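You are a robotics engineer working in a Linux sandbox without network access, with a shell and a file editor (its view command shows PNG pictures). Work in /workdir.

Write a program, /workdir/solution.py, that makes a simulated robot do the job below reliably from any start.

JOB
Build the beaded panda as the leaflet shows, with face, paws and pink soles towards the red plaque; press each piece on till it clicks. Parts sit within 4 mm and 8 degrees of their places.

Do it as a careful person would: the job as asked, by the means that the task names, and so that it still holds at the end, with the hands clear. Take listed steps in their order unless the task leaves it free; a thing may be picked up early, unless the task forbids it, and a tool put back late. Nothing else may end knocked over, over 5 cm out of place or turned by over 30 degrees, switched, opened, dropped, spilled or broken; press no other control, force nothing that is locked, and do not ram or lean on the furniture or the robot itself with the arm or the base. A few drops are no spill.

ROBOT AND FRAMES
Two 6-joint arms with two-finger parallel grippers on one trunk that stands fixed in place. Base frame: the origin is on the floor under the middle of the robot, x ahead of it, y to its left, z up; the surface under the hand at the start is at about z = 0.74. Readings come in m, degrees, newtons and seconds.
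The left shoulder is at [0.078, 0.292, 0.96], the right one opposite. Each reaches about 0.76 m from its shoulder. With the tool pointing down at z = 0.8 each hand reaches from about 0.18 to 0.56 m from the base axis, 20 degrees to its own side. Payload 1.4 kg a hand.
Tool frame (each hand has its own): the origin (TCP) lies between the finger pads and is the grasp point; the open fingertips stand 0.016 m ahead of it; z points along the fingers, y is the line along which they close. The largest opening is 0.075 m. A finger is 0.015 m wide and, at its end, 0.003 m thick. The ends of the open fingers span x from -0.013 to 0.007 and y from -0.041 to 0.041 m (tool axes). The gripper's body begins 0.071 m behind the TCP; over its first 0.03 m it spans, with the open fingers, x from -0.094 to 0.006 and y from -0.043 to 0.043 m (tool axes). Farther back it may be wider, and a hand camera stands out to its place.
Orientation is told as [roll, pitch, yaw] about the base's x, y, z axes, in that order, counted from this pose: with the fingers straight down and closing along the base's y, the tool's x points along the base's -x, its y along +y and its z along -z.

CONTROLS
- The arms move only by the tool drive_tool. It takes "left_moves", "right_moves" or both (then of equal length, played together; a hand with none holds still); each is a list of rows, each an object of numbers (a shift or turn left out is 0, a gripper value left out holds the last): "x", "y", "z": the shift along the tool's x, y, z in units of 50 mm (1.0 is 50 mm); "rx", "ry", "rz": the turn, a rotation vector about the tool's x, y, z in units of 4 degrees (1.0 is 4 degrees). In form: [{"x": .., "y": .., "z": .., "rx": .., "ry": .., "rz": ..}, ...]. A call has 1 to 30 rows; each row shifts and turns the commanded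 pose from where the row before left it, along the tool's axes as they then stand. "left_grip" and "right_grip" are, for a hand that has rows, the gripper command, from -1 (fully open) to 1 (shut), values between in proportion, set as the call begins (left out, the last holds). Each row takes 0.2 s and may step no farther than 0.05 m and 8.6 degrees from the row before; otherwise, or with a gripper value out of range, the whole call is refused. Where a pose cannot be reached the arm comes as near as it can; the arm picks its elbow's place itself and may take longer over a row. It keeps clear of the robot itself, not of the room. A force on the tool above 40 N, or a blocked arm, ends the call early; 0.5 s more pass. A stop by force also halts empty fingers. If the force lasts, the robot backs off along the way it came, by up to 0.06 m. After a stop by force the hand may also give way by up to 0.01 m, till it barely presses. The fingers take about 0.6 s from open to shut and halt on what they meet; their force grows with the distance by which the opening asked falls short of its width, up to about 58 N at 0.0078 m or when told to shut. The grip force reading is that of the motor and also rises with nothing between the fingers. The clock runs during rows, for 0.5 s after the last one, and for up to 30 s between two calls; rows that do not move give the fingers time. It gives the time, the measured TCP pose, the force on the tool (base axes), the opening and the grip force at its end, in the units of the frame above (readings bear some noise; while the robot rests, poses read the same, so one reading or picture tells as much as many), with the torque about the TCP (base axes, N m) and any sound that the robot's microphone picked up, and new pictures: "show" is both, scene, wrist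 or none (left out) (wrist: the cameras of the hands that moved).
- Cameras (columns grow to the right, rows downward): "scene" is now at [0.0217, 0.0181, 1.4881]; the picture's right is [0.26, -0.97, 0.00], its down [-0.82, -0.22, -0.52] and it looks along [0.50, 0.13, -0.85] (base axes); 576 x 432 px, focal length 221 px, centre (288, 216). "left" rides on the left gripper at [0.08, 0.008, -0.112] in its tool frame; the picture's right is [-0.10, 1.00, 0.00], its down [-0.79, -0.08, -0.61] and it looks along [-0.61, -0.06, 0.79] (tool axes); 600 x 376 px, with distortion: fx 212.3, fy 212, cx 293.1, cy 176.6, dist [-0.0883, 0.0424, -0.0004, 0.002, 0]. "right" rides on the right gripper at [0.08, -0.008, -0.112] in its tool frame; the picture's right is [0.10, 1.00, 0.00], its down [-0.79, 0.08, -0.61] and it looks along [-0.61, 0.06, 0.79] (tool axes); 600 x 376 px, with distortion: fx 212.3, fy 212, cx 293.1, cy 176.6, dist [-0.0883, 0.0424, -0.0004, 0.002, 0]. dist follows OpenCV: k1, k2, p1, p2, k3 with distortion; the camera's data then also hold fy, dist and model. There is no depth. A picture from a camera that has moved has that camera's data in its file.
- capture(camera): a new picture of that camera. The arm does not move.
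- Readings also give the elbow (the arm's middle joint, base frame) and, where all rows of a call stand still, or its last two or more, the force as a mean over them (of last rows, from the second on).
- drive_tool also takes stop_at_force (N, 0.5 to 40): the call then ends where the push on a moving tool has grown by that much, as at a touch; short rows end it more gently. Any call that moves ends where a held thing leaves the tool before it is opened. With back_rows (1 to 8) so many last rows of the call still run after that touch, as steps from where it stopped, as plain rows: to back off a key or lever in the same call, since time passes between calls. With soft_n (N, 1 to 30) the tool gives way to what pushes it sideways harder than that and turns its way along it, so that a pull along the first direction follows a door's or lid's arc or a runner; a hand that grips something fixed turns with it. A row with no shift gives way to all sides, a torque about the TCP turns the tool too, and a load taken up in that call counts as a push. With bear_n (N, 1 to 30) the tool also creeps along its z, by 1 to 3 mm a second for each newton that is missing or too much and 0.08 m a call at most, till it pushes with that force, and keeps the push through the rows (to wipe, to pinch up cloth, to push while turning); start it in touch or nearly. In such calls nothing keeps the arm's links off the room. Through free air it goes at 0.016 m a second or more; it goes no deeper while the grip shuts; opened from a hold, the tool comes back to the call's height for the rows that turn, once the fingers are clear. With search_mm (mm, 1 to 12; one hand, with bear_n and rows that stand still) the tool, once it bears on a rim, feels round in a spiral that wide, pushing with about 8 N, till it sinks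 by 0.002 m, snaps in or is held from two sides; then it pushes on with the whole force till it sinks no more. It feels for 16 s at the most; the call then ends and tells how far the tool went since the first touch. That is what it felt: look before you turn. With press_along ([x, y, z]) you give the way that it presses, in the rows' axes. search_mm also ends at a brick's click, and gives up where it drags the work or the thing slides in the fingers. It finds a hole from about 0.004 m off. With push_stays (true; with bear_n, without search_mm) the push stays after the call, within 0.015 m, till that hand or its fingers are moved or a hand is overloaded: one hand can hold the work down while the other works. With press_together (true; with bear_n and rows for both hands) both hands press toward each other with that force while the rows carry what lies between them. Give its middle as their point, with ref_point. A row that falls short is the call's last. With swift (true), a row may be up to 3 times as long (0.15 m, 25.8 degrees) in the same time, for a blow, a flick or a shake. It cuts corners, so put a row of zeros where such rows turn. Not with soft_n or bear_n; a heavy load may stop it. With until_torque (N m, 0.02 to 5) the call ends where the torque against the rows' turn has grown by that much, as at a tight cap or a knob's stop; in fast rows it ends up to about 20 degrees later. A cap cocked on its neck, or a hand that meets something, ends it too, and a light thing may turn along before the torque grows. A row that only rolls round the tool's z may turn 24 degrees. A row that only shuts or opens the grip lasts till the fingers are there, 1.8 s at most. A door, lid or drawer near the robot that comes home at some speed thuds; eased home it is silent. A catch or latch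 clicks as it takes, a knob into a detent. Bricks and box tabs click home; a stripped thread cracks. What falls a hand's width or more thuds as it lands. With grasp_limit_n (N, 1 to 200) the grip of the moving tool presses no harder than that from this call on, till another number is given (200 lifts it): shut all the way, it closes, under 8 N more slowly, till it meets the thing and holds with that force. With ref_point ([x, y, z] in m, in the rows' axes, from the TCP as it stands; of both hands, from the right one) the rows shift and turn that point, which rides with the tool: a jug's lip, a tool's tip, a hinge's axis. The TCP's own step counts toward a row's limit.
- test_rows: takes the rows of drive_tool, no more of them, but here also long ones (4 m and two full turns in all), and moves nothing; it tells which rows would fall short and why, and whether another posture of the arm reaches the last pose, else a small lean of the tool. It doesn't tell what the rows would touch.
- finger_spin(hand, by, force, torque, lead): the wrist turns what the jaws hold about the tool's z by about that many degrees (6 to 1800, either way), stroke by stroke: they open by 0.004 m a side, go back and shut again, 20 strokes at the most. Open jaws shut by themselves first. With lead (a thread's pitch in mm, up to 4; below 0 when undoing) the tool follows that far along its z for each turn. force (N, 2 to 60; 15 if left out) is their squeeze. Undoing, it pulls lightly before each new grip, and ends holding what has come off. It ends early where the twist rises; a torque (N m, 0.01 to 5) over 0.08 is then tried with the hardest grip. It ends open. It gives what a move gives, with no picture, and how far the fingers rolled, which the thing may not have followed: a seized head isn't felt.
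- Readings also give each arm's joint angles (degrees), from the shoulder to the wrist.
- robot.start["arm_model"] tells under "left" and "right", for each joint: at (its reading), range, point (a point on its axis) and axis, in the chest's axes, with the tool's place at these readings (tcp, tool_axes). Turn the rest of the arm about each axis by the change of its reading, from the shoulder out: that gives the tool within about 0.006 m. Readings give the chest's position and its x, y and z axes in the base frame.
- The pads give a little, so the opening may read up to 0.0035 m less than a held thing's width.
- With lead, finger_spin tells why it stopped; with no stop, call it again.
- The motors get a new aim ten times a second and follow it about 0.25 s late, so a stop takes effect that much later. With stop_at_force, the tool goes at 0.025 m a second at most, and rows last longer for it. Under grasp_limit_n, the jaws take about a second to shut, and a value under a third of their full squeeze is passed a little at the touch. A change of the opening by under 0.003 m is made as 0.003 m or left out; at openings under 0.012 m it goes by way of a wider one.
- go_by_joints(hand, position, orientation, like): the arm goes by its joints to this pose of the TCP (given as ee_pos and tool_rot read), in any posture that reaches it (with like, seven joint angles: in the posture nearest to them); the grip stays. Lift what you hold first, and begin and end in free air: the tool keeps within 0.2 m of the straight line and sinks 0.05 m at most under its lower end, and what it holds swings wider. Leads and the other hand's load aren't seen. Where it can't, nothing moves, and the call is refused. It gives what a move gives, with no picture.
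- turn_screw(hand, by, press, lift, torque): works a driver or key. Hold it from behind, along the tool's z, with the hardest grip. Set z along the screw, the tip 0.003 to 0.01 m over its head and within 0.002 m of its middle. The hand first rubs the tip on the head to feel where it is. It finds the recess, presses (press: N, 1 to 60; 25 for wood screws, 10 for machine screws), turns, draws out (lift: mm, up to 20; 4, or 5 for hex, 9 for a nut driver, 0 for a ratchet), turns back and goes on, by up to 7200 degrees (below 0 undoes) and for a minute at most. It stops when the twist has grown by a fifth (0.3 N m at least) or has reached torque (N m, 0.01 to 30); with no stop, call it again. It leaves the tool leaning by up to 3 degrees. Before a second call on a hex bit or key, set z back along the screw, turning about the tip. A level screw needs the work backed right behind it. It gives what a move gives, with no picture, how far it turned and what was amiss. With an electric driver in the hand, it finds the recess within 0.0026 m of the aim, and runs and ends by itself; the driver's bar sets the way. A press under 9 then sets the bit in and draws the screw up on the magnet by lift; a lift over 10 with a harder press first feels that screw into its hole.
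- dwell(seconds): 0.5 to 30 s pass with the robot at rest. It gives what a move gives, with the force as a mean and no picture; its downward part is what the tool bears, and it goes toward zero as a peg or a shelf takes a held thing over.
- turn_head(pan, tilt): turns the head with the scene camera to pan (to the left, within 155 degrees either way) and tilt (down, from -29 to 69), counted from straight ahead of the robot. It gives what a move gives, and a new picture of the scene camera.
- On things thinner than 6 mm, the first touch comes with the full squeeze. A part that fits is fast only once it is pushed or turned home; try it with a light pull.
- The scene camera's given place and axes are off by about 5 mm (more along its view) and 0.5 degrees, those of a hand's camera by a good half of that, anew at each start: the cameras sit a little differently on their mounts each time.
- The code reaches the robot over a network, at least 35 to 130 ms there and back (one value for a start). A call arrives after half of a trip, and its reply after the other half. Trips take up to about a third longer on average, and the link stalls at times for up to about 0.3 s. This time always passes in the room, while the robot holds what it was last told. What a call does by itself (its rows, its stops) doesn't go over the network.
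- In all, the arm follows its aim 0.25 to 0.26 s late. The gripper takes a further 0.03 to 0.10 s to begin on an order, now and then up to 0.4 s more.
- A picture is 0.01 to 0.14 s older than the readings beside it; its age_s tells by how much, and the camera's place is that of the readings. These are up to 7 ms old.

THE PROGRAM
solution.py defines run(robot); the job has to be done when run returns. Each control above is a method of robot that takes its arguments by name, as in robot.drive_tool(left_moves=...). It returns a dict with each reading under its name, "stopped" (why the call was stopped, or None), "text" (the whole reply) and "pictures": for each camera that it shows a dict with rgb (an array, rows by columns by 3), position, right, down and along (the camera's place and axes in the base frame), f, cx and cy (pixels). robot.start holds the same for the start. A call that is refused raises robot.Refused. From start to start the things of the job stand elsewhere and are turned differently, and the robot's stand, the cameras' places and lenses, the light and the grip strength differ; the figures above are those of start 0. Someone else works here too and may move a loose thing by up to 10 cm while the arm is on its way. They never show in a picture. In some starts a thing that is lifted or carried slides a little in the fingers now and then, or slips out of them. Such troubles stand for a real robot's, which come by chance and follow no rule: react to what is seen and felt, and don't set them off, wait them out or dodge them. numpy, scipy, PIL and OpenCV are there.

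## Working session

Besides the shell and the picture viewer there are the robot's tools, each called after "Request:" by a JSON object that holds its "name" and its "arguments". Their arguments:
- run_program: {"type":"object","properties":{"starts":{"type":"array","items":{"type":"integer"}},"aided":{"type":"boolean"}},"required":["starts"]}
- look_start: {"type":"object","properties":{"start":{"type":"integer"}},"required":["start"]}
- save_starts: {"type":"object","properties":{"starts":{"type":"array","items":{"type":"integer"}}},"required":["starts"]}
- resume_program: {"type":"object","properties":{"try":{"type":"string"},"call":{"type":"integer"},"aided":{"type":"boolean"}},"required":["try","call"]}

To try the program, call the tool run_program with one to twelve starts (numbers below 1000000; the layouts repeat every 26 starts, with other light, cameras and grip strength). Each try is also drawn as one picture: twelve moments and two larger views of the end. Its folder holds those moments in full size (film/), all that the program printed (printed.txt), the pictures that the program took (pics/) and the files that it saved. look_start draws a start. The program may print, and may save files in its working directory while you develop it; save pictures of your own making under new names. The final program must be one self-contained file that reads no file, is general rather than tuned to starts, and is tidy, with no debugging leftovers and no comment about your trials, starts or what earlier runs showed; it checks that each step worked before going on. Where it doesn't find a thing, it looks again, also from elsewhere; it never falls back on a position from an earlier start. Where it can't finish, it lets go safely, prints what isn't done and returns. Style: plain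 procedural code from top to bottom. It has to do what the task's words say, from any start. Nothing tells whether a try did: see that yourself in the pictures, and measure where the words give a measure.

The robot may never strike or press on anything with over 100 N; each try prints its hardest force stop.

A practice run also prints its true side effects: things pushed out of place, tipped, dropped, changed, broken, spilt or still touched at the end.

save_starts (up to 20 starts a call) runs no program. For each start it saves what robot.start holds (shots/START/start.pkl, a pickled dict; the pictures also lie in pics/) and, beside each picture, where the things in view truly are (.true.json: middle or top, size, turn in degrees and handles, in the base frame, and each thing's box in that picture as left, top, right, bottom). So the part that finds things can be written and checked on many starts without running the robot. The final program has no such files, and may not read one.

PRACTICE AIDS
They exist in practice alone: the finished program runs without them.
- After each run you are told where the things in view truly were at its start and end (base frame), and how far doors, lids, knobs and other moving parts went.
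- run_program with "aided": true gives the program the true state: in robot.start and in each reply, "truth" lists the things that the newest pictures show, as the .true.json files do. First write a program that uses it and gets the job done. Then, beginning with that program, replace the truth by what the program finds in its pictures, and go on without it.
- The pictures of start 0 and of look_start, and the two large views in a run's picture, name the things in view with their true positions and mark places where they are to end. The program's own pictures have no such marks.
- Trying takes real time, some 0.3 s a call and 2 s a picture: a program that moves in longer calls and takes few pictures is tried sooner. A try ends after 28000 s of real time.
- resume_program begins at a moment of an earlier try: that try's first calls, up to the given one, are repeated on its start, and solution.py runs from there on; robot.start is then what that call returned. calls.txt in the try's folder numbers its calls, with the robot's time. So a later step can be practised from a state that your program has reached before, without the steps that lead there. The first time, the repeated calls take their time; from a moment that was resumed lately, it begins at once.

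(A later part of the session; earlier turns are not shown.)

```bash
cd /workdir; cat src/80_handle.py src/90_main.py dev/aid.py dev/load.py dev/world.py
```

```text
# ---------------------------------------------------------------- handling the parts

def height_over(hand, T):
    return tool_now(hand)[2, 3] - T[2, 3]


def hover_over(hand, T, opening=None):
    """Travels to the lowest clear place straight over a tool frame."""
    poses = raised(T, np.arange(30, 160, 4)[:, None] * MM)
    kept = clearance(raised(poses, -8 * MM), bulk_of(hand, opening or opening_now(hand)), WORLD["airways"])
    travel(hand, poses[np.argmax(np.minimum(kept, 3))], opening)


def sink(hand, T, height, step=12 * MM):
    """Lets the hand down gently, straight over a tool frame, to this height. Tells whether it got there."""
    start, lagging = height_over(hand, T), 0
    for level in np.linspace(start, height, int(max(start - height, 0) / step) + 2)[1:]:
        ease(hand, raised(T, level))
        lagging = lagging + 1 if height_over(hand, T) > level + 1 * MM + step / 3 else 0
        if lagging > 1:
            return False
    return True


def settle(hand, T):
    """Corrects the hand's place till it is at a true tool frame."""
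    for _ in range(4):
        if np.linalg.norm(between(tool_now(hand), T)[:3]) < 0.6 * MM:
            break
        ease(hand, T)


def rise(hand, height):
    T = tool_now(hand)
    ARMS[hand].update(lag=np.zeros(6), goal=None)
    drive(hand, list(joints_for(hand, raised(T, np.linspace(0, height, 4)[1:, None]))), 8 * MM)


def grip(hand, opening):
    drive(hand, [], opening=opening)


def update(track, picture, what):
    """Adds a view to a track, and gives the thing's frame as it lies from there."""
    view = observe(track, picture)
    if view["match"] < 0.35:
        raise Trouble("the " + what + " has been moved")
    track["views"].append(view)
    solve(track)
    return anchored(track, view)


def fit_load(hand, picture, sizes):
    """Fits the held part, which may have moved by about so many mm and degrees, in the tool's axes, about where it is gripped."""
    held = ARMS[hand]["held"]
    pads = np.linalg.inv(mount(hand) @ held["frame"])
    pads[:3, 3] = GRIPS[held["name"]][0] * MM * Z
    spread = adjoint(pads) @ np.diag(np.square(sizes * np.repeat([MM, DEG], 3))) @ adjoint(pads).T
    if held["name"] not in SYMMETRY or held["name"] == "stalk":
        spread[5] = spread[:, 5] = 0
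    hiding = moved(np.linalg.inv(mount(hand)), gripper(picture["opening"]))
    return fit_view(picture, SHAPES[held["name"]], held["frame"], spread + np.eye(6) * 1e-9, hiding, SPOTS.get(held["name"], PLAIN))


def check_load(hand, picture):
    """Makes sure that the held part has not slid in the fingers."""
    held = ARMS[hand]["held"]
    if abs(picture["opening"] - held["opening"]) > 4 * MM:
        raise Trouble("the " + held["name"] + " has slipped from the fingers")
    view = fit_load(hand, picture, np.array([3, 0.5, 3, 1, 4, 2]))
    marks = np.array([0, GRIPS[held["name"]][0] * MM])[:, None] * Z
    slid = np.abs(pixels(picture, carry(view["frame"], marks)) - pixels(picture, carry(held["frame"], marks))).max()
    if view["match"] > 0.4 and slid > 2.0:
        held["frame"] = view["frame"]
        raise Trouble("the " + held["name"] + " has slid in the fingers")


def pick_up(hand, thing, track, grasp):
    """Grips a located part, lifts it, and finds how it sits in the hand."""
    name, width = thing["name"], GRIPS[thing["name"]][2] * MM
    part = part_frame(dict(thing, pose=track["pose"]))
    hover_over(hand, part @ grasp, min(width + 14 * MM, OPEN))
    for height in (16 * MM, 0):
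        part = part_frame(dict(thing, pose=update(track, snapshot(hand), name)))
        if not sink(hand, part @ grasp, height):
            raise Trouble("the fingers met something on the way to the " + name)
    settle(hand, part @ grasp)
    grip(hand, 0)
    if abs(opening_now(hand) - width + 2 * MM) > max(0.2 * width, 4.5 * MM):
        grip(hand, min(width + 14 * MM, OPEN))
        raise Trouble("the fingers did not close on the " + name)
    sits = np.linalg.inv(tool_now(hand)) @ part
    sits[1, 3] -= carry(sits, GRIPS[name][0] * MM * Z)[1]
    held = ARMS[hand]["held"] = {"name": name, "frame": np.linalg.inv(mount(hand)) @ sits, "opening": opening_now(hand)}
    WORLD["things"] = [other for other in WORLD["things"] if other is not thing] + [dict(thing, name="holder")] * (name == "stalk")
    update_maps()
    rise(hand, 45 * MM)
    view = fit_load(hand, snapshot(hand), np.array([1, 0.7, 1, 1, 1, 4]))
    held["frame"] = view["frame"]


def holding_at(hand, T):
    """The tool's frame at which the held part has this frame."""
    return T @ np.linalg.inv(mount(hand) @ ARMS[hand]["held"]["frame"])


def let_go(hand):
    """Takes the load off the fingers, opens them and rises clear."""
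    drive(hand, [joints_now(hand)], 15 * MM)
    grip(hand, min(ARMS[hand]["held"]["opening"] + 10 * MM, OPEN))
    ARMS[hand]["held"] = None
    rise(hand, 30 * MM)


def put_down(hand, pose):
    """Sets the held part on the table."""
    name, T = ARMS[hand]["held"]["name"], holding_at(hand, pose)
    hover_over(hand, T)
    if sink(hand, T, 8 * MM):
        sink(hand, T, -14 * MM, 3 * MM)
    let_go(hand)
    WORLD["things"].append({"name": name, "pose": pose, "seen": pose, "known": True, "misses": 0, "scores": {name: 1}})
    update_maps()


def pushing(hand, joints, point, force):
    """The command that makes the soft joints push straight down at a point with this force."""
    return joints - force * (adjoint(frame(-point)) @ forward(hand, joints)[1])[2] / STIFFNESS


def press(hand, point, forces):
    """Presses down harder and harder till there is a click. Tells whether there was one."""
    joints, WORLD["clicked"] = joints_now(hand), False
    for force in forces:
        drive(hand, [pushing(hand, joints, point, force)], 8 * MM)
        if WORLD["clicked"]:
            break
    ARMS[hand].update(lag=np.zeros(6), goal=None)
    return WORLD["clicked"]


def press_on(hand, target):
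    """Brings the held part to its place on the plinth, feels its way onto the peg and presses it home."""
    name = ARMS[hand]["held"]["name"]
    mouth = (12 if name == "stalk" else 8) * MM
    track = locate_base(hand, 2, 20 * MM, spread_of(3, 1, 0.2, 2))[0]
    hover_over(hand, holding_at(hand, track["pose"] @ target))
    for height in (mouth + 10 * MM, mouth + 4 * MM):
        picture = snapshot(hand)
        check_load(hand, picture)
        place = update(track, picture, "plinth") @ target
        sink(hand, holding_at(hand, place), height, 8 * MM)
    heading = stance_of(tool_now(hand))[3]
    for ahead, aside in [(0, 0), (2, 0), (-2, 0), (0, 2), (0, -2), (3.5, 2), (-3.5, -2), (3.5, -2), (-3.5, 2)]:
        T = frame(carry(frame(turn=heading * Z), np.array([ahead, aside, 0]) * MM)) @ holding_at(hand, place)
        settle(hand, raised(T, mouth + 3 * MM))
        sink(hand, T, -2 * MM, 2 * MM)
        if press(hand, place[:3, 3], [5]) or (height_over(hand, T) < mouth - 2.5 * MM and press(hand, place[:3, 3], [12, 18, 23, 28, 33])):
            WORLD["built"] = WORLD["built"] + moved(target, SHAPES[name])
            let_go(hand)
            return update_maps()
        drive(hand, [joints_now(hand)], 15 * MM)
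        ease(hand, raised(T, mouth + 4 * MM))
    raise Trouble("the " + name + " does not go on")


def slide_base(hand, grasp, way):
    """Takes the plinth by the body and slides it along a way."""
    track = locate_base(hand, 2, 20 * MM, spread_of(3, 1, 0.2, 2))[0]
    hover_over(hand, track["pose"] @ grasp, OPEN)
    base = update(track, snapshot(hand), "plinth")
    if not sink(hand, base @ grasp, 0):
        raise Trouble("the fingers met something on the way to the body")
    settle(hand, base @ grasp)
    grip(hand, 0)
    try:
        drive(hand, list(joints_for(hand, raised(base @ way @ grasp, 3 * MM))), 8 * MM)
        ease(hand, base @ way[-1] @ grasp)
    finally:
        grip(hand, OPEN)
        WORLD.update(base=upright(tool_now(hand) @ np.linalg.inv(grasp)), base_known=False)
        update_maps()


# ---------------------------------------------------------------- the job

def park(hand):
    if np.linalg.norm(between(tool_now(hand), parked(hand))[:3]) > 30 * MM:
        travel(hand, parked(hand), None if ARMS[hand]["held"] else OPEN)


def clear_hands():
    """Parks both hands and looks at the table; a part that a hand still holds is put down first."""
    for hand in HANDS:
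        held = ARMS[hand]["held"]
        if held and opening_now(hand) < held["opening"] - 4 * MM:
            ARMS[hand]["held"] = None
        park(hand)
    survey()
    for hand in HANDS:
        if ARMS[hand]["held"]:
            put_down(hand, resting_place(hand))
            park(hand)


def resting_place(hand):
    """Where, and turned how, the held part is most easily put down."""
    poses = np.array([[standing(*spot[:2], turn) for turn in HEADINGS] for spot in free_spots(WORLD["maps"], 45 * MM, 12)]).reshape(-1, 4, 4)
    costs = effort(hand, holding_at(hand, poses), opening_now(hand) + 10 * MM, WORLD["maps"], 2)
    if not np.isfinite(costs).any():
        raise Trouble("no room to put a part down")
    return poses[np.argmin(costs)]


def nearest_hand(pose):
    return min(HANDS, key=lambda hand: np.linalg.norm(pose[:3, 3] - SHOULDER[hand]))


def ready(hand):
    """Gets the other hand out of the way, and this one calibrated."""
    park(HANDS[1 - HANDS.index(hand)])
    if not ARMS[hand]["calibrated"]:
        calibrate(hand)
    return hand


def arrange_base(steps):
    """Makes sure of the plinth's place, and slides it to where the hands get at it if the body is there to hold it by."""
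    if not WORLD["base_known"]:
        hand = ready(nearest_hand(WORLD["base"]))
        if not WORLD["base_known"]:
            locate_base(hand, 2, 25 * MM, spread_of(5, 1, 0.2, 4))
    plan = plan_shift(steps[:3]) if steps[0][0] in ("foot", "tail") else None
    if plan:
        slide_base(ready(plan["hand"]), plan["grasp"], plan["way"])
    return plan is None


def add_part(name, places):
    """Takes one part a move nearer to one of these places. Gives the place, once the part is on."""
    thing = likeliest(name)
    if thing is None:
        raise Trouble("no " + name + " in sight")
    plan = plan_move(thing, places)
    hand = ready(plan["hand"] if np.isfinite(plan["cost"]) else nearest_hand(thing["pose"]))
    track = locate_part(hand, thing)
    if thing["name"] != name:
        return None
    plan = plan_move(thing, places)
    if not np.isfinite(plan["cost"]):
        thing["misses"] += 1
        raise Trouble("no way to move the " + name)
    if plan["hand"] != hand:
        return None
    pick_up(hand, thing, track, plan["grasp"])
    if plan["place"] is None:
        put_down(hand, plan["target"])
    else:
        press_on(hand, plan["target"])
    return plan["place"]


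def begin(robot):
    WORLD.update(robot=robot, reply=robot.start, clicked=False, things=[], built=PLINTH)
    for hand in HANDS:
        ARMS[hand] = dict(first_errors(hand), mount=np.linalg.inv(tool_reading(hand)) @ camera_of(robot.start["pictures"][hand]),
                          held=None, calibrated=False)
        jump(hand, joints_for(hand, parked(hand)))
    robot.turn_head(pan=10, tilt=57)


def run(robot):
    begin(robot)
    for index, (name, places) in enumerate(STEPS):
        places = list(places)
        for _ in range(12 * len(places)):
            try:
                clear_hands()
                if arrange_base([(name, places)] + STEPS[index + 1:]):
                    place = add_part(name, places)
                    places = [other for other in places if other != place]
            except Trouble as trouble:
                print(trouble)
            if not places:
                break
        if places:
            print("Not done: the", name, "and the steps after it.")
            break
    clear_hands()


import pickle,time,traceback
np.set_printoptions(precision=1,suppress=True,linewidth=190)
OUT=open('out.txt','w')
def log(*a):
    _print('%6.1f'%WORLD['reply']['clock'],*a,file=OUT); OUT.flush()
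_print=print
def print(*a):
    _print(*a); log('PRINT',*a)
NAME={'panda body':'body','panda shoulder yoke':'yoke','panda head':'head','panda ear':'ear','panda foot':'foot','panda tail':'tail','bamboo stalk':'stalk','bamboo sprig':'sprig','panda plinth':'plinth'}
OFF={'yoke':(0,8.5),'head':(0,2.3),'sprig':(-6.5,0)}
def true_pose(t): return frame([*t['centre'][:2],t['foot_top_z'][0]],t['yaw']*DEG*Z)@frame(np.r_[OFF.get(NAME[t['name']],(0,0)),0]*MM)
def truth_near(name,T):
    c=[t for t in WORLD['reply'].get('truth',[]) if NAME.get(t['name'])==name]
    if not c: return ''
    t=min(c,key=lambda t:apart(true_pose(t),T)); P=true_pose(t); sym=SYMMETRY.get(name,1)
    return 'TRUE-est %s yaw %.1f tilt %s'%((P[:3,3]-T[:3,3])*1e3,((yaw_of(P)-yaw_of(T))/DEG+sym/2)%sym-sym/2,t['tilt'])
def show(T): return '%s yaw %.1f'%(T[:3,3]*1e3,yaw_of(T)/DEG)
def wrapped(name,after=None,before=None):
    f=globals()[name]
    def g(*a,**k):
        if before: before(*a,**k)
        r=f(*a,**k)
        if after: after(r,*a,**k)
        return r
    globals()[name]=g
VERBOSE=0.02
FINE=False
def _sent(r,hand,rows,**k):
    ex=[l for l in r['text'].split('\n') if not any(l.startswith(k) for k in ('left_','right_','chest','head','left joints','right joints','clock','pictures'))]
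    if ex: log('   send',hand,len(rows),ex,'F',r[hand+'_ft_force'],'w',r[hand+'_grip_width'])
wrapped('send',_sent)
def _pic(): return max([int(f[:3]) for f in __import__('os').listdir('pics')],default=0) if __import__('os').path.isdir('pics') else 0
wrapped('survey',lambda r:log('survey base',show(WORLD['base_seen']),' '.join('%s%s(%d,%d)%.2f'%(t['name'],'!'*t['known'],*t['pose'][:2,3]*1e3,max(t['scores'].values())) for t in WORLD['things'])))
wrapped('calibrate',lambda r,h:log('calibrated',h,ARMS[h]['errors'][:6]/DEG,ARMS[h]['errors'][6:12]*1e3,ARMS[h]['errors'][12:]/DEG))
wrapped('locate_part',lambda tr,h,t:log('located',h,t['name'],show(tr['pose']),'doubt',doubt_of(tr)/np.repeat([MM,DEG],3),[(round(float(v['match']),2),round(v['strain'])) for v in tr['views']],truth_near(t['name'],tr['pose'])))
wrapped('locate_base',lambda r,h,*a:log('base',h,show(r[0]['pose']),len(r[1]),[(round(float(v['match']),2),round(v['strain'])) for v in r[0]['views']],truth_near('plinth',r[0]['pose'])))
wrapped('plan_move',lambda p,t,*a:log('plan',t['name'],p['hand'],'%.1f'%p['cost'],p['place'],'grasp',stance_of(p['grasp'])[3:]/DEG,show(p['target'])))
wrapped('update',lambda T,tr,pic,what:log('   update',what,show(T),'vs track',(T[:3,3]-tr['pose'][:3,3])*1e3,'match %.2f n %d strain %.0f'%(tr['views'][-1]['match'],tr['views'][-1]['points'],tr['views'][-1]['strain']),truth_near(what,T)))
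def _load(v,h,pic,sz):
    H=ARMS[h]['held']; d=between(H['frame'],v['frame']); R=(mount(h)@H['frame'])[:3,:3]
    log('   load',H['name'],'w %.1f'%(pic['opening']*1e3),'shift(tool)',R@d[:3]*1e3,'turn(tool)',R@d[3:]/DEG,'match %.2f n %d'%(v['match'],v['points']),truth_near(H['name'],pic['camera']@v['frame']))
wrapped('fit_load',_load)
wrapped('sink',lambda r,h,T,z,*a:log('   sink to %.1f'%(z*1e3),r,'off',(tool_now(h)[:3,3]-T[:3,3])*1e3,'F',WORLD['reply'][h+'_ft_force']))
_press=press
def press(hand,point,forces):
    T0=tool_now(hand); d=drive
    def dd(*a,**k):
        d(*a,**k); log('      press moved',(tool_now(hand)[:3,3]-T0[:3,3])*1e3,between(T0,tool_now(hand))[3:]/DEG,'part z %.1f'%(((tool_now(hand)@mount(hand)@ARMS[hand]['held']['frame'])[2,3]-point[2])*1e3 if ARMS[hand]['held'] else 0),'F',WORLD['reply'][hand+'_ft_force'],WORLD['clicked'])
    globals()['drive']=dd
    try: return _press(hand,point,forces)
    finally: globals()['drive']=d
wrapped('put_down',lambda r,h,p:log('put down',show(p)))
wrapped('press_on',lambda r,h,p:log('PRESSED ON',show(p)))
wrapped('plan_shift',lambda p,*a:p and log('shift',p['hand'],stance_of(p['grasp'])[3:]/DEG,show(p['way'][-1])))
SHOTS=open('shots.pkl','wb')
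def _shot(P,h):
    pickle.dump(dict({k:v for k,v in P.items() if k not in ('rgb','hidden','maps')},hand=h,t=WORLD['reply']['clock'],png=cv2.imencode('.png',P['rgb'][...,::-1])[1],truth=WORLD['reply'].get('truth'),
        arm={k:v for k,v in ARMS[h].items()},base=WORLD['base']),SHOTS); SHOTS.flush()
wrapped('snapshot',_shot)
_run=run
def run(robot):
    try: _run(robot)
    except Exception:
        log(traceback.format_exc()); raise
import glob,pickle,json,sys,time
for _f in sorted(glob.glob('/workdir/src/[0-9]*.py')): exec(compile(open(_f).read(),_f,'exec'))
exec(open('/workdir/dev/draw.py').read())
np.set_printoptions(precision=2,suppress=True,linewidth=170)
def tool_of(r,h): return frame(r[h+'_ee_pos'],(Rotation.from_euler('xyz',r[h+'_tool_rot'],degrees=True)*Rotation.from_rotvec(np.pi*Y)).as_rotvec())
MOUNT={'left':frame([0.0799,0.00793,-0.11173],[-0.49677,-0.54735,1.6016]),'right':frame([0.08013,-0.00796,-0.11097],[-0.53382,-0.48362,1.4156])}
exec(open('/workdir/dev/load.py').read())
LAY=pickle.load(open('/workdir/dev/layouts.pkl','rb'))
NAME={'panda body':'body','panda shoulder yoke':'yoke','panda head':'head','panda ear':'ear','panda foot':'foot','panda tail':'tail','bamboo stalk':'stalk','bamboo sprig':'sprig','panda plinth':'plinth'}
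OFF={'yoke':(0,8.5),'head':(0,2.3),'sprig':(-6.5,0)}
def true_pose(t): return standing(*t['centre'][:2],t['yaw']*DEG)@frame(np.r_[OFF.get(NAME[t['name']],(0,0)),0]*MM)
def set_layout(L):
    for h in HANDS: ARMS[h]=dict(first_errors(h),mount=MOUNT[h],held=None)
    things=[dict(name=NAME[t['name']],pose=true_pose(t),known=True,misses=0) for t in LAY[L] if t['name'] in NAME]
    base=[t for t in things if t['name']=='plinth']
    WORLD.clear(); WORLD.update(things=[t for t in things if t['name']!='plinth'],base=base[0]['pose'],built=list(PLINTH),clutter=np.full(GRID,TABLE),tabletop=(SPOTS_OF_TABLE[...,0]>0.2)&(SPOTS_OF_TABLE[...,0]<0.62))
    for t in LAY[L]:
        if 'leaflet' in t['name']:
            p=carry(np.linalg.inv(standing(*t['centre'][:2],t['yaw']*DEG)),SPOTS_OF_TABLE)
            o=(np.abs(p[...,0])<0.215)&(p[...,1]>-0.1)
            WORLD['clutter']=TABLE+np.minimum(22*MM+2*CELL*ndimage.distance_transform_edt(o),0.28)*o
```

View /workdir/start0/pics/000_scene.png

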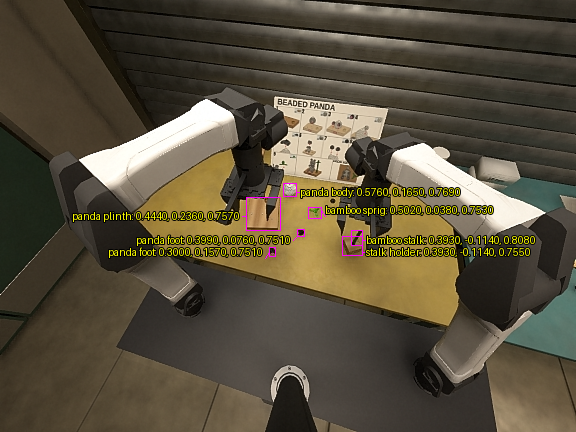

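```bash
cd /workdir; cat src/*.py dev/aid.py > solution.py; python -c "import ast;ast.parse(open('solution.py').read())"
```

```text
(no output)
```

Request:
{"name": "run_program", "arguments": {"starts": [0,17,1,19,8,11], "aided": true}}

```text
start 0: the program crashed; ended at 1021 s after 706 calls; force stops 0; side effects: none; picture: runs/021_start0/film.png
truly, at the start (base frame, m): panda plinth middle [0.444, 0.236, 0.757], turned 14.0 degrees; panda body middle [0.576, 0.165, 0.769], turned -11.0 degrees; panda shoulder yoke middle [0.575, -0.123, 0.753], turned 78.0 degrees; panda head middle [0.59, 0.33, 0.765], turned -121.0 degrees; panda ear middle [0.574, -0.017, 0.749], turned -149.0 degrees; panda foot middle [0.399, 0.076, 0.751], turned -150.0 degrees; panda ear middle [0.509, -0.204, 0.749], turned 151.0 degrees; panda foot middle [0.3, 0.157, 0.751], turned -66.0 degrees; panda tail middle [0.444, 0.385, 0.749], turned -59.0 degrees; bamboo stalk middle [0.393, -0.114, 0.808], turned -60.0 degrees; bamboo sprig middle [0.502, 0.038, 0.753], turned -152.0 degrees; stalk holder middle [0.393, -0.114, 0.755], turned -60.0 degrees
truly, at the end (base frame, m): panda plinth middle [0.444, 0.237, 0.757], turned 14.0 degrees; panda body middle [0.432, 0.236, 0.791], turned 2.0 degrees; panda shoulder yoke middle [0.372, 0.093, 0.753], turned 16.0 degrees; panda head middle [0.59, 0.33, 0.765], turned -121.0 degrees; panda ear middle [0.574, -0.017, 0.749], turned -149.0 degrees; panda foot middle [0.419, 0.193, 0.773], turned 14.0 degrees; panda ear middle [0.509, -0.204, 0.749], turned 151.0 degrees; panda foot middle [0.462, 0.203, 0.773], turned 15.0 degrees; bamboo stalk middle [0.388, -0.113, 0.808], turned -60.0 degrees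; bamboo sprig middle [0.502, 0.038, 0.753], turned -152.0 degrees
the yoke has slid in the fingers
the plinth is not in sight
the yoke does not go on
the yoke has been moved
the yoke has slid in the fingers
the plinth is not in sight
the plinth is not in sight
the plinth is not in sight
stopped in row 7 (left hand): the held thing left the tool; the commanded pose is now the measured one
stopped in row 8 (left hand): the held thing left the tool; the commanded pose is now the measured one
the plinth is not in sight
Not done: the yoke and the steps after it.
Traceback (most recent call last):
  File "solution.py", line 1653, in run
    try: _run(robot)
         ~~~~^^^^^^^
  File "solution.py", line 1589, in run
    clear_hands()
    ~~~~~~~~~~~^^
  File "solution.py", line 1499, in clear_hands
    survey()
    ~~~~~~^^
  File "solution.py", line 1613, in g
    r=f(*a,**k)
  File "solution.py", line 988, in survey
    raise Trouble("the plinth is not in sight")
<run_path>.Trouble: the plinth is not in sight

start 17: the program crashed; ended at 563 s after 390 calls; force stops 0; side effects: none; picture: runs/021_start17/film.png
truly, at the start (base frame, m): panda plinth middle [0.509, 0.16, 0.757], turned 3.0 degrees; panda body middle [0.281, 0.019, 0.769], turned 158.0 degrees; panda shoulder yoke middle [0.457, -0.009, 0.753], turned -23.0 degrees; panda head middle [0.586, 0.285, 0.765], turned 171.0 degrees; panda ear middle [0.569, 0.059, 0.749], turned -155.0 degrees; panda foot middle [0.287, 0.285, 0.751], turned -178.0 degrees; panda ear middle [0.421, -0.145, 0.749], turned 173.0 degrees; panda foot middle [0.371, -0.008, 0.751], turned -124.0 degrees; panda tail middle [0.374, 0.139, 0.749], turned 45.0 degrees; bamboo stalk middle [0.367, -0.078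, 0.808], turned -115.0 degrees; bamboo sprig middle [0.587, -0.035, 0.753], turned 72.0 degrees; stalk holder middle [0.367, -0.078, 0.755], turned -115.0 degrees; sample sign middle [0.665, 0.348, 0.757], turned -84.0 degrees
truly, at the end (base frame, m): panda plinth middle [0.508, 0.158, 0.757], turned 3.0 degrees; panda body middle [0.496, 0.159, 0.791], turned 161.0 degrees; panda shoulder yoke middle [0.497, 0.15, 0.826], turned 5.0 degrees; panda head middle [0.586, 0.285, 0.765], turned 171.0 degrees; panda ear middle [0.569, 0.059, 0.749], turned -155.0 degrees; panda foot middle [0.52, 0.121, 0.773], turned 2.0 degrees; panda ear middle [0.421, -0.145, 0.749], turned 173.0 degrees; panda foot middle [0.476, 0.119, 0.773], turned 2.0 degrees; panda tail middle [0.493, 0.199, 0.771], turned 64.0 degrees; bamboo stalk middle [0.367, -0.078, 0.808], turned -115.0 degrees; bamboo sprig middle [0.587, -0.035, 0.753], turned 72.0 degrees
the plinth is not in sight
the plinth is not in sight
the plinth is not in sight
the plinth is not in sight
the plinth is not in sight
the plinth is not in sight
the plinth is not in sight
the plinth is not in sight
the plinth is not in sight
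the plinth is not in sight
the plinth is not in sight
the plinth is not in sight
Not done: the head and the steps after it.
Traceback (most recent call last):
  File "solution.py", line 1653, in run
    try: _run(robot)
         ~~~~^^^^^^^
  File "solution.py", line 1589, in run
    clear_hands()
    ~~~~~~~~~~~^^
  File "solution.py", line 1499, in clear_hands
    survey()
    ~~~~~~^^
  File "solution.py", line 1613, in g
    r=f(*a,**k)
  File "solution.py", line 988, in survey
    raise Trouble("the plinth is not in sight")
<run_path>.Trouble: the plinth is not in sight

start 1: the program ran to its end; ended at 1085 s after 651 calls; force stops 0; side effects: none; picture: runs/021_start1/film.png
truly, at the start (base frame, m): panda plinth middle [0.501, 0.023, 0.757], turned -102.0 degrees; panda body middle [0.435, 0.267, 0.769], turned -144.0 degrees; panda shoulder yoke middle [0.436, -0.264, 0.753], turned -73.0 degrees; panda head middle [0.31, 0.105, 0.765], turned 94.0 degrees; panda ear middle [0.399, -0.094, 0.749], turned -117.0 degrees; panda foot middle [0.559, 0.246, 0.751], turned 98.0 degrees; panda ear middle [0.442, -0.114, 0.749], turned -171.0 degrees; panda foot middle [0.372, 0.052, 0.751], turned 175.0 degrees; panda tail middle [0.445, -0.174, 0.749], turned 118.0 degrees; bamboo stalk middle [0.35, -0.19, 0.808], turned -95.0 degrees; bamboo sprig middle [0.323, 0.201, 0.753], turned 154.0 degrees; stalk holder middle [0.35, -0.19, 0.755], turned -95.0 degrees
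truly, at the end (base frame, m): panda plinth middle [0.423, 0.08, 0.757], turned -101.0 degrees; panda body middle [0.428, 0.092, 0.791], turned 101.0 degrees; panda shoulder yoke middle [0.436, -0.264, 0.753], turned -73.0 degrees; panda head middle [0.31, 0.105, 0.765], turned 94.0 degrees; panda ear middle [0.399, -0.094, 0.749], turned -117.0 degrees; panda foot middle [0.394, 0.121, 0.773], turned -101.0 degrees; panda ear middle [0.442, -0.114, 0.749], turned -171.0 degrees; panda foot middle [0.347, 0.063, 0.751], turned 177.0 degrees; panda tail middle [0.445, -0.174, 0.749], turned 118.0 degrees; bamboo stalk middle [0.35, -0.19, 0.808], turned -95.0 degrees; bamboo sprig middle [0.323, 0.201, 0.753], turned 154.0 degrees; stalk holder middle [0.35, -0.19, 0.755], turned -95.0 degrees
the body has slid in the fingers
the body has slid in the fingers
the body has slid in the fingers
the body has slid in the fingers
the body has slid in the fingers
stopped in row 2 (left hand): the held thing left the tool; the commanded pose is now the measured one
no way to move the foot
no way to move the foot
no way to move the foot
no way to move the foot
no foot in sight
no foot in sight
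no foot in sight
no foot in sight
no foot in sight
no foot in sight
no foot in sight
no foot in sight
no foot in sight
no foot in sight
no foot in sight
no foot in sight
no foot in sight
no foot in sight
no foot in sight
Not done: the foot and the steps after it.

start 19: the program ran to its end; ended at 1575 s after 1186 calls; force stops 0; side effects: none; picture: runs/021_start19/film.png
truly, at the start (base frame, m): panda plinth middle [0.404, 0.217, 0.757], turned -87.0 degrees; panda body middle [0.547, 0.267, 0.769], turned -173.0 degrees; panda shoulder yoke middle [0.308, 0.042, 0.753], turned -77.0 degrees; panda head middle [0.509, 0.04, 0.765], turned -91.0 degrees; panda ear middle [0.285, 0.137, 0.749], turned -115.0 degrees; panda foot middle [0.474, 0.36, 0.751], turned -109.0 degrees; panda ear middle [0.437, 0.002, 0.749], turned 41.0 degrees; panda foot middle [0.367, 0.108, 0.751], turned 108.0 degrees; panda tail middle [0.518, 0.137, 0.749], turned -89.0 degrees; bamboo stalk middle [0.43, -0.092, 0.808], turned -69.0 degrees; bamboo sprig middle [0.217, 0.067, 0.753], turned -166.0 degrees; sample sign middle [0.615, 0.448, 0.757], turned -84.0 degrees; stalk holder middle [0.43, -0.092, 0.755], turned -69.0 degrees; leaflet middle [0.722, 0.058, 0.873], turned -89.0 degrees
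truly, at the end (base frame, m): panda plinth middle [0.404, 0.216, 0.757], turned -87.0 degrees; panda body middle [0.405, 0.228, 0.791], turned 102.0 degrees; panda shoulder yoke middle [0.396, 0.228, 0.826], turned -86.0 degrees; panda head middle [0.285, 0.228, 0.76], turned 69.0 degrees; panda ear middle [0.285, 0.137, 0.749], turned -115.0 degrees; panda foot middle [0.367, 0.204, 0.773], turned -87.0 degrees; panda ear middle [0.437, 0.002, 0.749], turned 41.0 degrees; panda foot middle [0.365, 0.248, 0.773], turned -83.0 degrees; bamboo stalk middle [0.43, -0.092, 0.808], turned -69.0 degrees; bamboo sprig middle [0.217, 0.067, 0.753], turned -166.0 degrees
the body has slid in the fingers
the yoke has slipped from the fingers
the head does not go on
the head does not go on
the head does not go on
the head does not go on
stopped in row 21 (left hand): the held thing left the tool; the commanded pose is now the measured one
the head is not where it seemed to be
the head is not where it seemed to be
the body is not where it seemed to be
no head in sight
no head in sight
the head is not where it seemed to be
Not done: the head and the steps after it.

start 8: the program ran to its end; ended at 1319 s after 973 calls; force stops 0; side effects: none; picture: runs/021_start8/film.png
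truly, at the start (base frame, m): panda plinth middle [0.489, 0.223, 0.757], turned -102.0 degrees; panda body middle [0.346, 0.36, 0.769], turned -32.0 degrees; panda shoulder yoke middle [0.466, 0.05, 0.753], turned 155.0 degrees; panda head middle [0.363, 0.266, 0.765], turned 118.0 degrees; panda ear middle [0.498, -0.059, 0.749], turned -24.0 degrees; panda foot middle [0.316, 0.194, 0.751], turned 82.0 degrees; panda ear middle [0.589, 0.335, 0.749], turned 25.0 degrees; panda foot middle [0.531, 0.385, 0.751], turned -30.0 degrees; panda tail middle [0.38, 0.198, 0.749], turned 112.0 degrees; bamboo stalk middle [0.436, -0.043, 0.808], turned -90.0 degrees; bamboo sprig middle [0.58, 0.046, 0.753], turned -111.0 degrees; stalk holder middle [0.436, -0.043, 0.755], turned -90.0 degrees
truly, at the end (base frame, m): panda plinth middle [0.489, 0.227, 0.757], turned -99.0 degrees; panda body middle [0.493, 0.239, 0.791], turned -127.0 degrees; panda shoulder yoke middle [0.484, 0.24, 0.826], turned -98.0 degrees; panda head middle [0.49, 0.239, 0.857], turned -99.0 degrees; panda ear middle [0.498, -0.059, 0.749], turned -24.0 degrees; panda foot middle [0.458, 0.267, 0.773], turned -99.0 degrees; panda ear middle [0.495, 0.256, 0.883], turned -74.0 degrees; panda foot middle [0.451, 0.223, 0.773], turned -101.0 degrees; bamboo stalk middle [0.436, -0.043, 0.808], turned -90.0 degrees; bamboo sprig middle [0.58, 0.046, 0.753], turned -111.0 degrees
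the body has slid in the fingers
the body has slid in the fingers
the foot has been moved
the head does not go on
the head does not go on
no ear in sight
no ear in sight
no ear in sight
no ear in sight
no ear in sight
no ear in sight
no ear in sight
no ear in sight
no ear in sight
no ear in sight
no ear in sight
no ear in sight
no ear in sight
no ear in sight
no ear in sight
no ear in sight
no ear in sight
no ear in sight
no ear in sight
no ear in sight
no ear in sight
no ear in sight
no ear in sight
Not done: the ear and the steps after it.

start 11: the program ran to its end; ended at 2664 s after 2156 calls; force stops 0; side effects: none; picture: runs/021_start11/film.png
truly, at the start (base frame, m): panda plinth middle [0.448, 0.06, 0.757], turned 100.0 degrees; panda body middle [0.371, 0.194, 0.769], turned -89.0 degrees; panda shoulder yoke middle [0.582, -0.145, 0.753], turned 93.0 degrees; panda head middle [0.499, 0.232, 0.765], turned -59.0 degrees; panda ear middle [0.407, -0.212, 0.749], turned -38.0 degrees; panda foot middle [0.561, 0.305, 0.751], turned 76.0 degrees; panda ear middle [0.597, 0.058, 0.749], turned 62.0 degrees; panda foot middle [0.408, -0.094, 0.751], turned 169.0 degrees; panda tail middle [0.541, -0.316, 0.749], turned 34.0 degrees; bamboo stalk middle [0.474, -0.123, 0.808], turned -87.0 degrees; bamboo sprig middle [0.613, -0.252, 0.753], turned -12.0 degrees; stalk holder middle [0.474, -0.123, 0.755], turned -87.0 degrees
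truly, at the end (base frame, m): panda plinth middle [0.447, 0.06, 0.757], turned 101.0 degrees; panda body middle [0.447, 0.047, 0.791], turned 16.0 degrees; panda shoulder yoke middle [0.456, 0.049, 0.826], turned 101.0 degrees; panda head middle [0.371, -0.084, 0.765], turned -3.0 degrees; panda ear middle [0.407, -0.212, 0.749], turned -38.0 degrees; panda tail middle [0.407, 0.04, 0.771], turned 131.0 degrees; bamboo stalk middle [0.474, -0.123, 0.808], turned -87.0 degrees; bamboo sprig middle [0.613, -0.252, 0.753], turned -12.0 degrees
stopped in row 6 (left hand): the held thing left the tool; the commanded pose is now the measured one
the body does not go on
the head does not go on
the head does not go on
the head does not go on
stopped in row 15 (left hand): the held thing left the tool; the commanded pose is now the measured one
the head does not go on
the head does not go on
the head does not go on
the head does not go on
the head does not go on
the head does not go on
the head does not go on
the head does not go on
Not done: the head and the steps after it.
```

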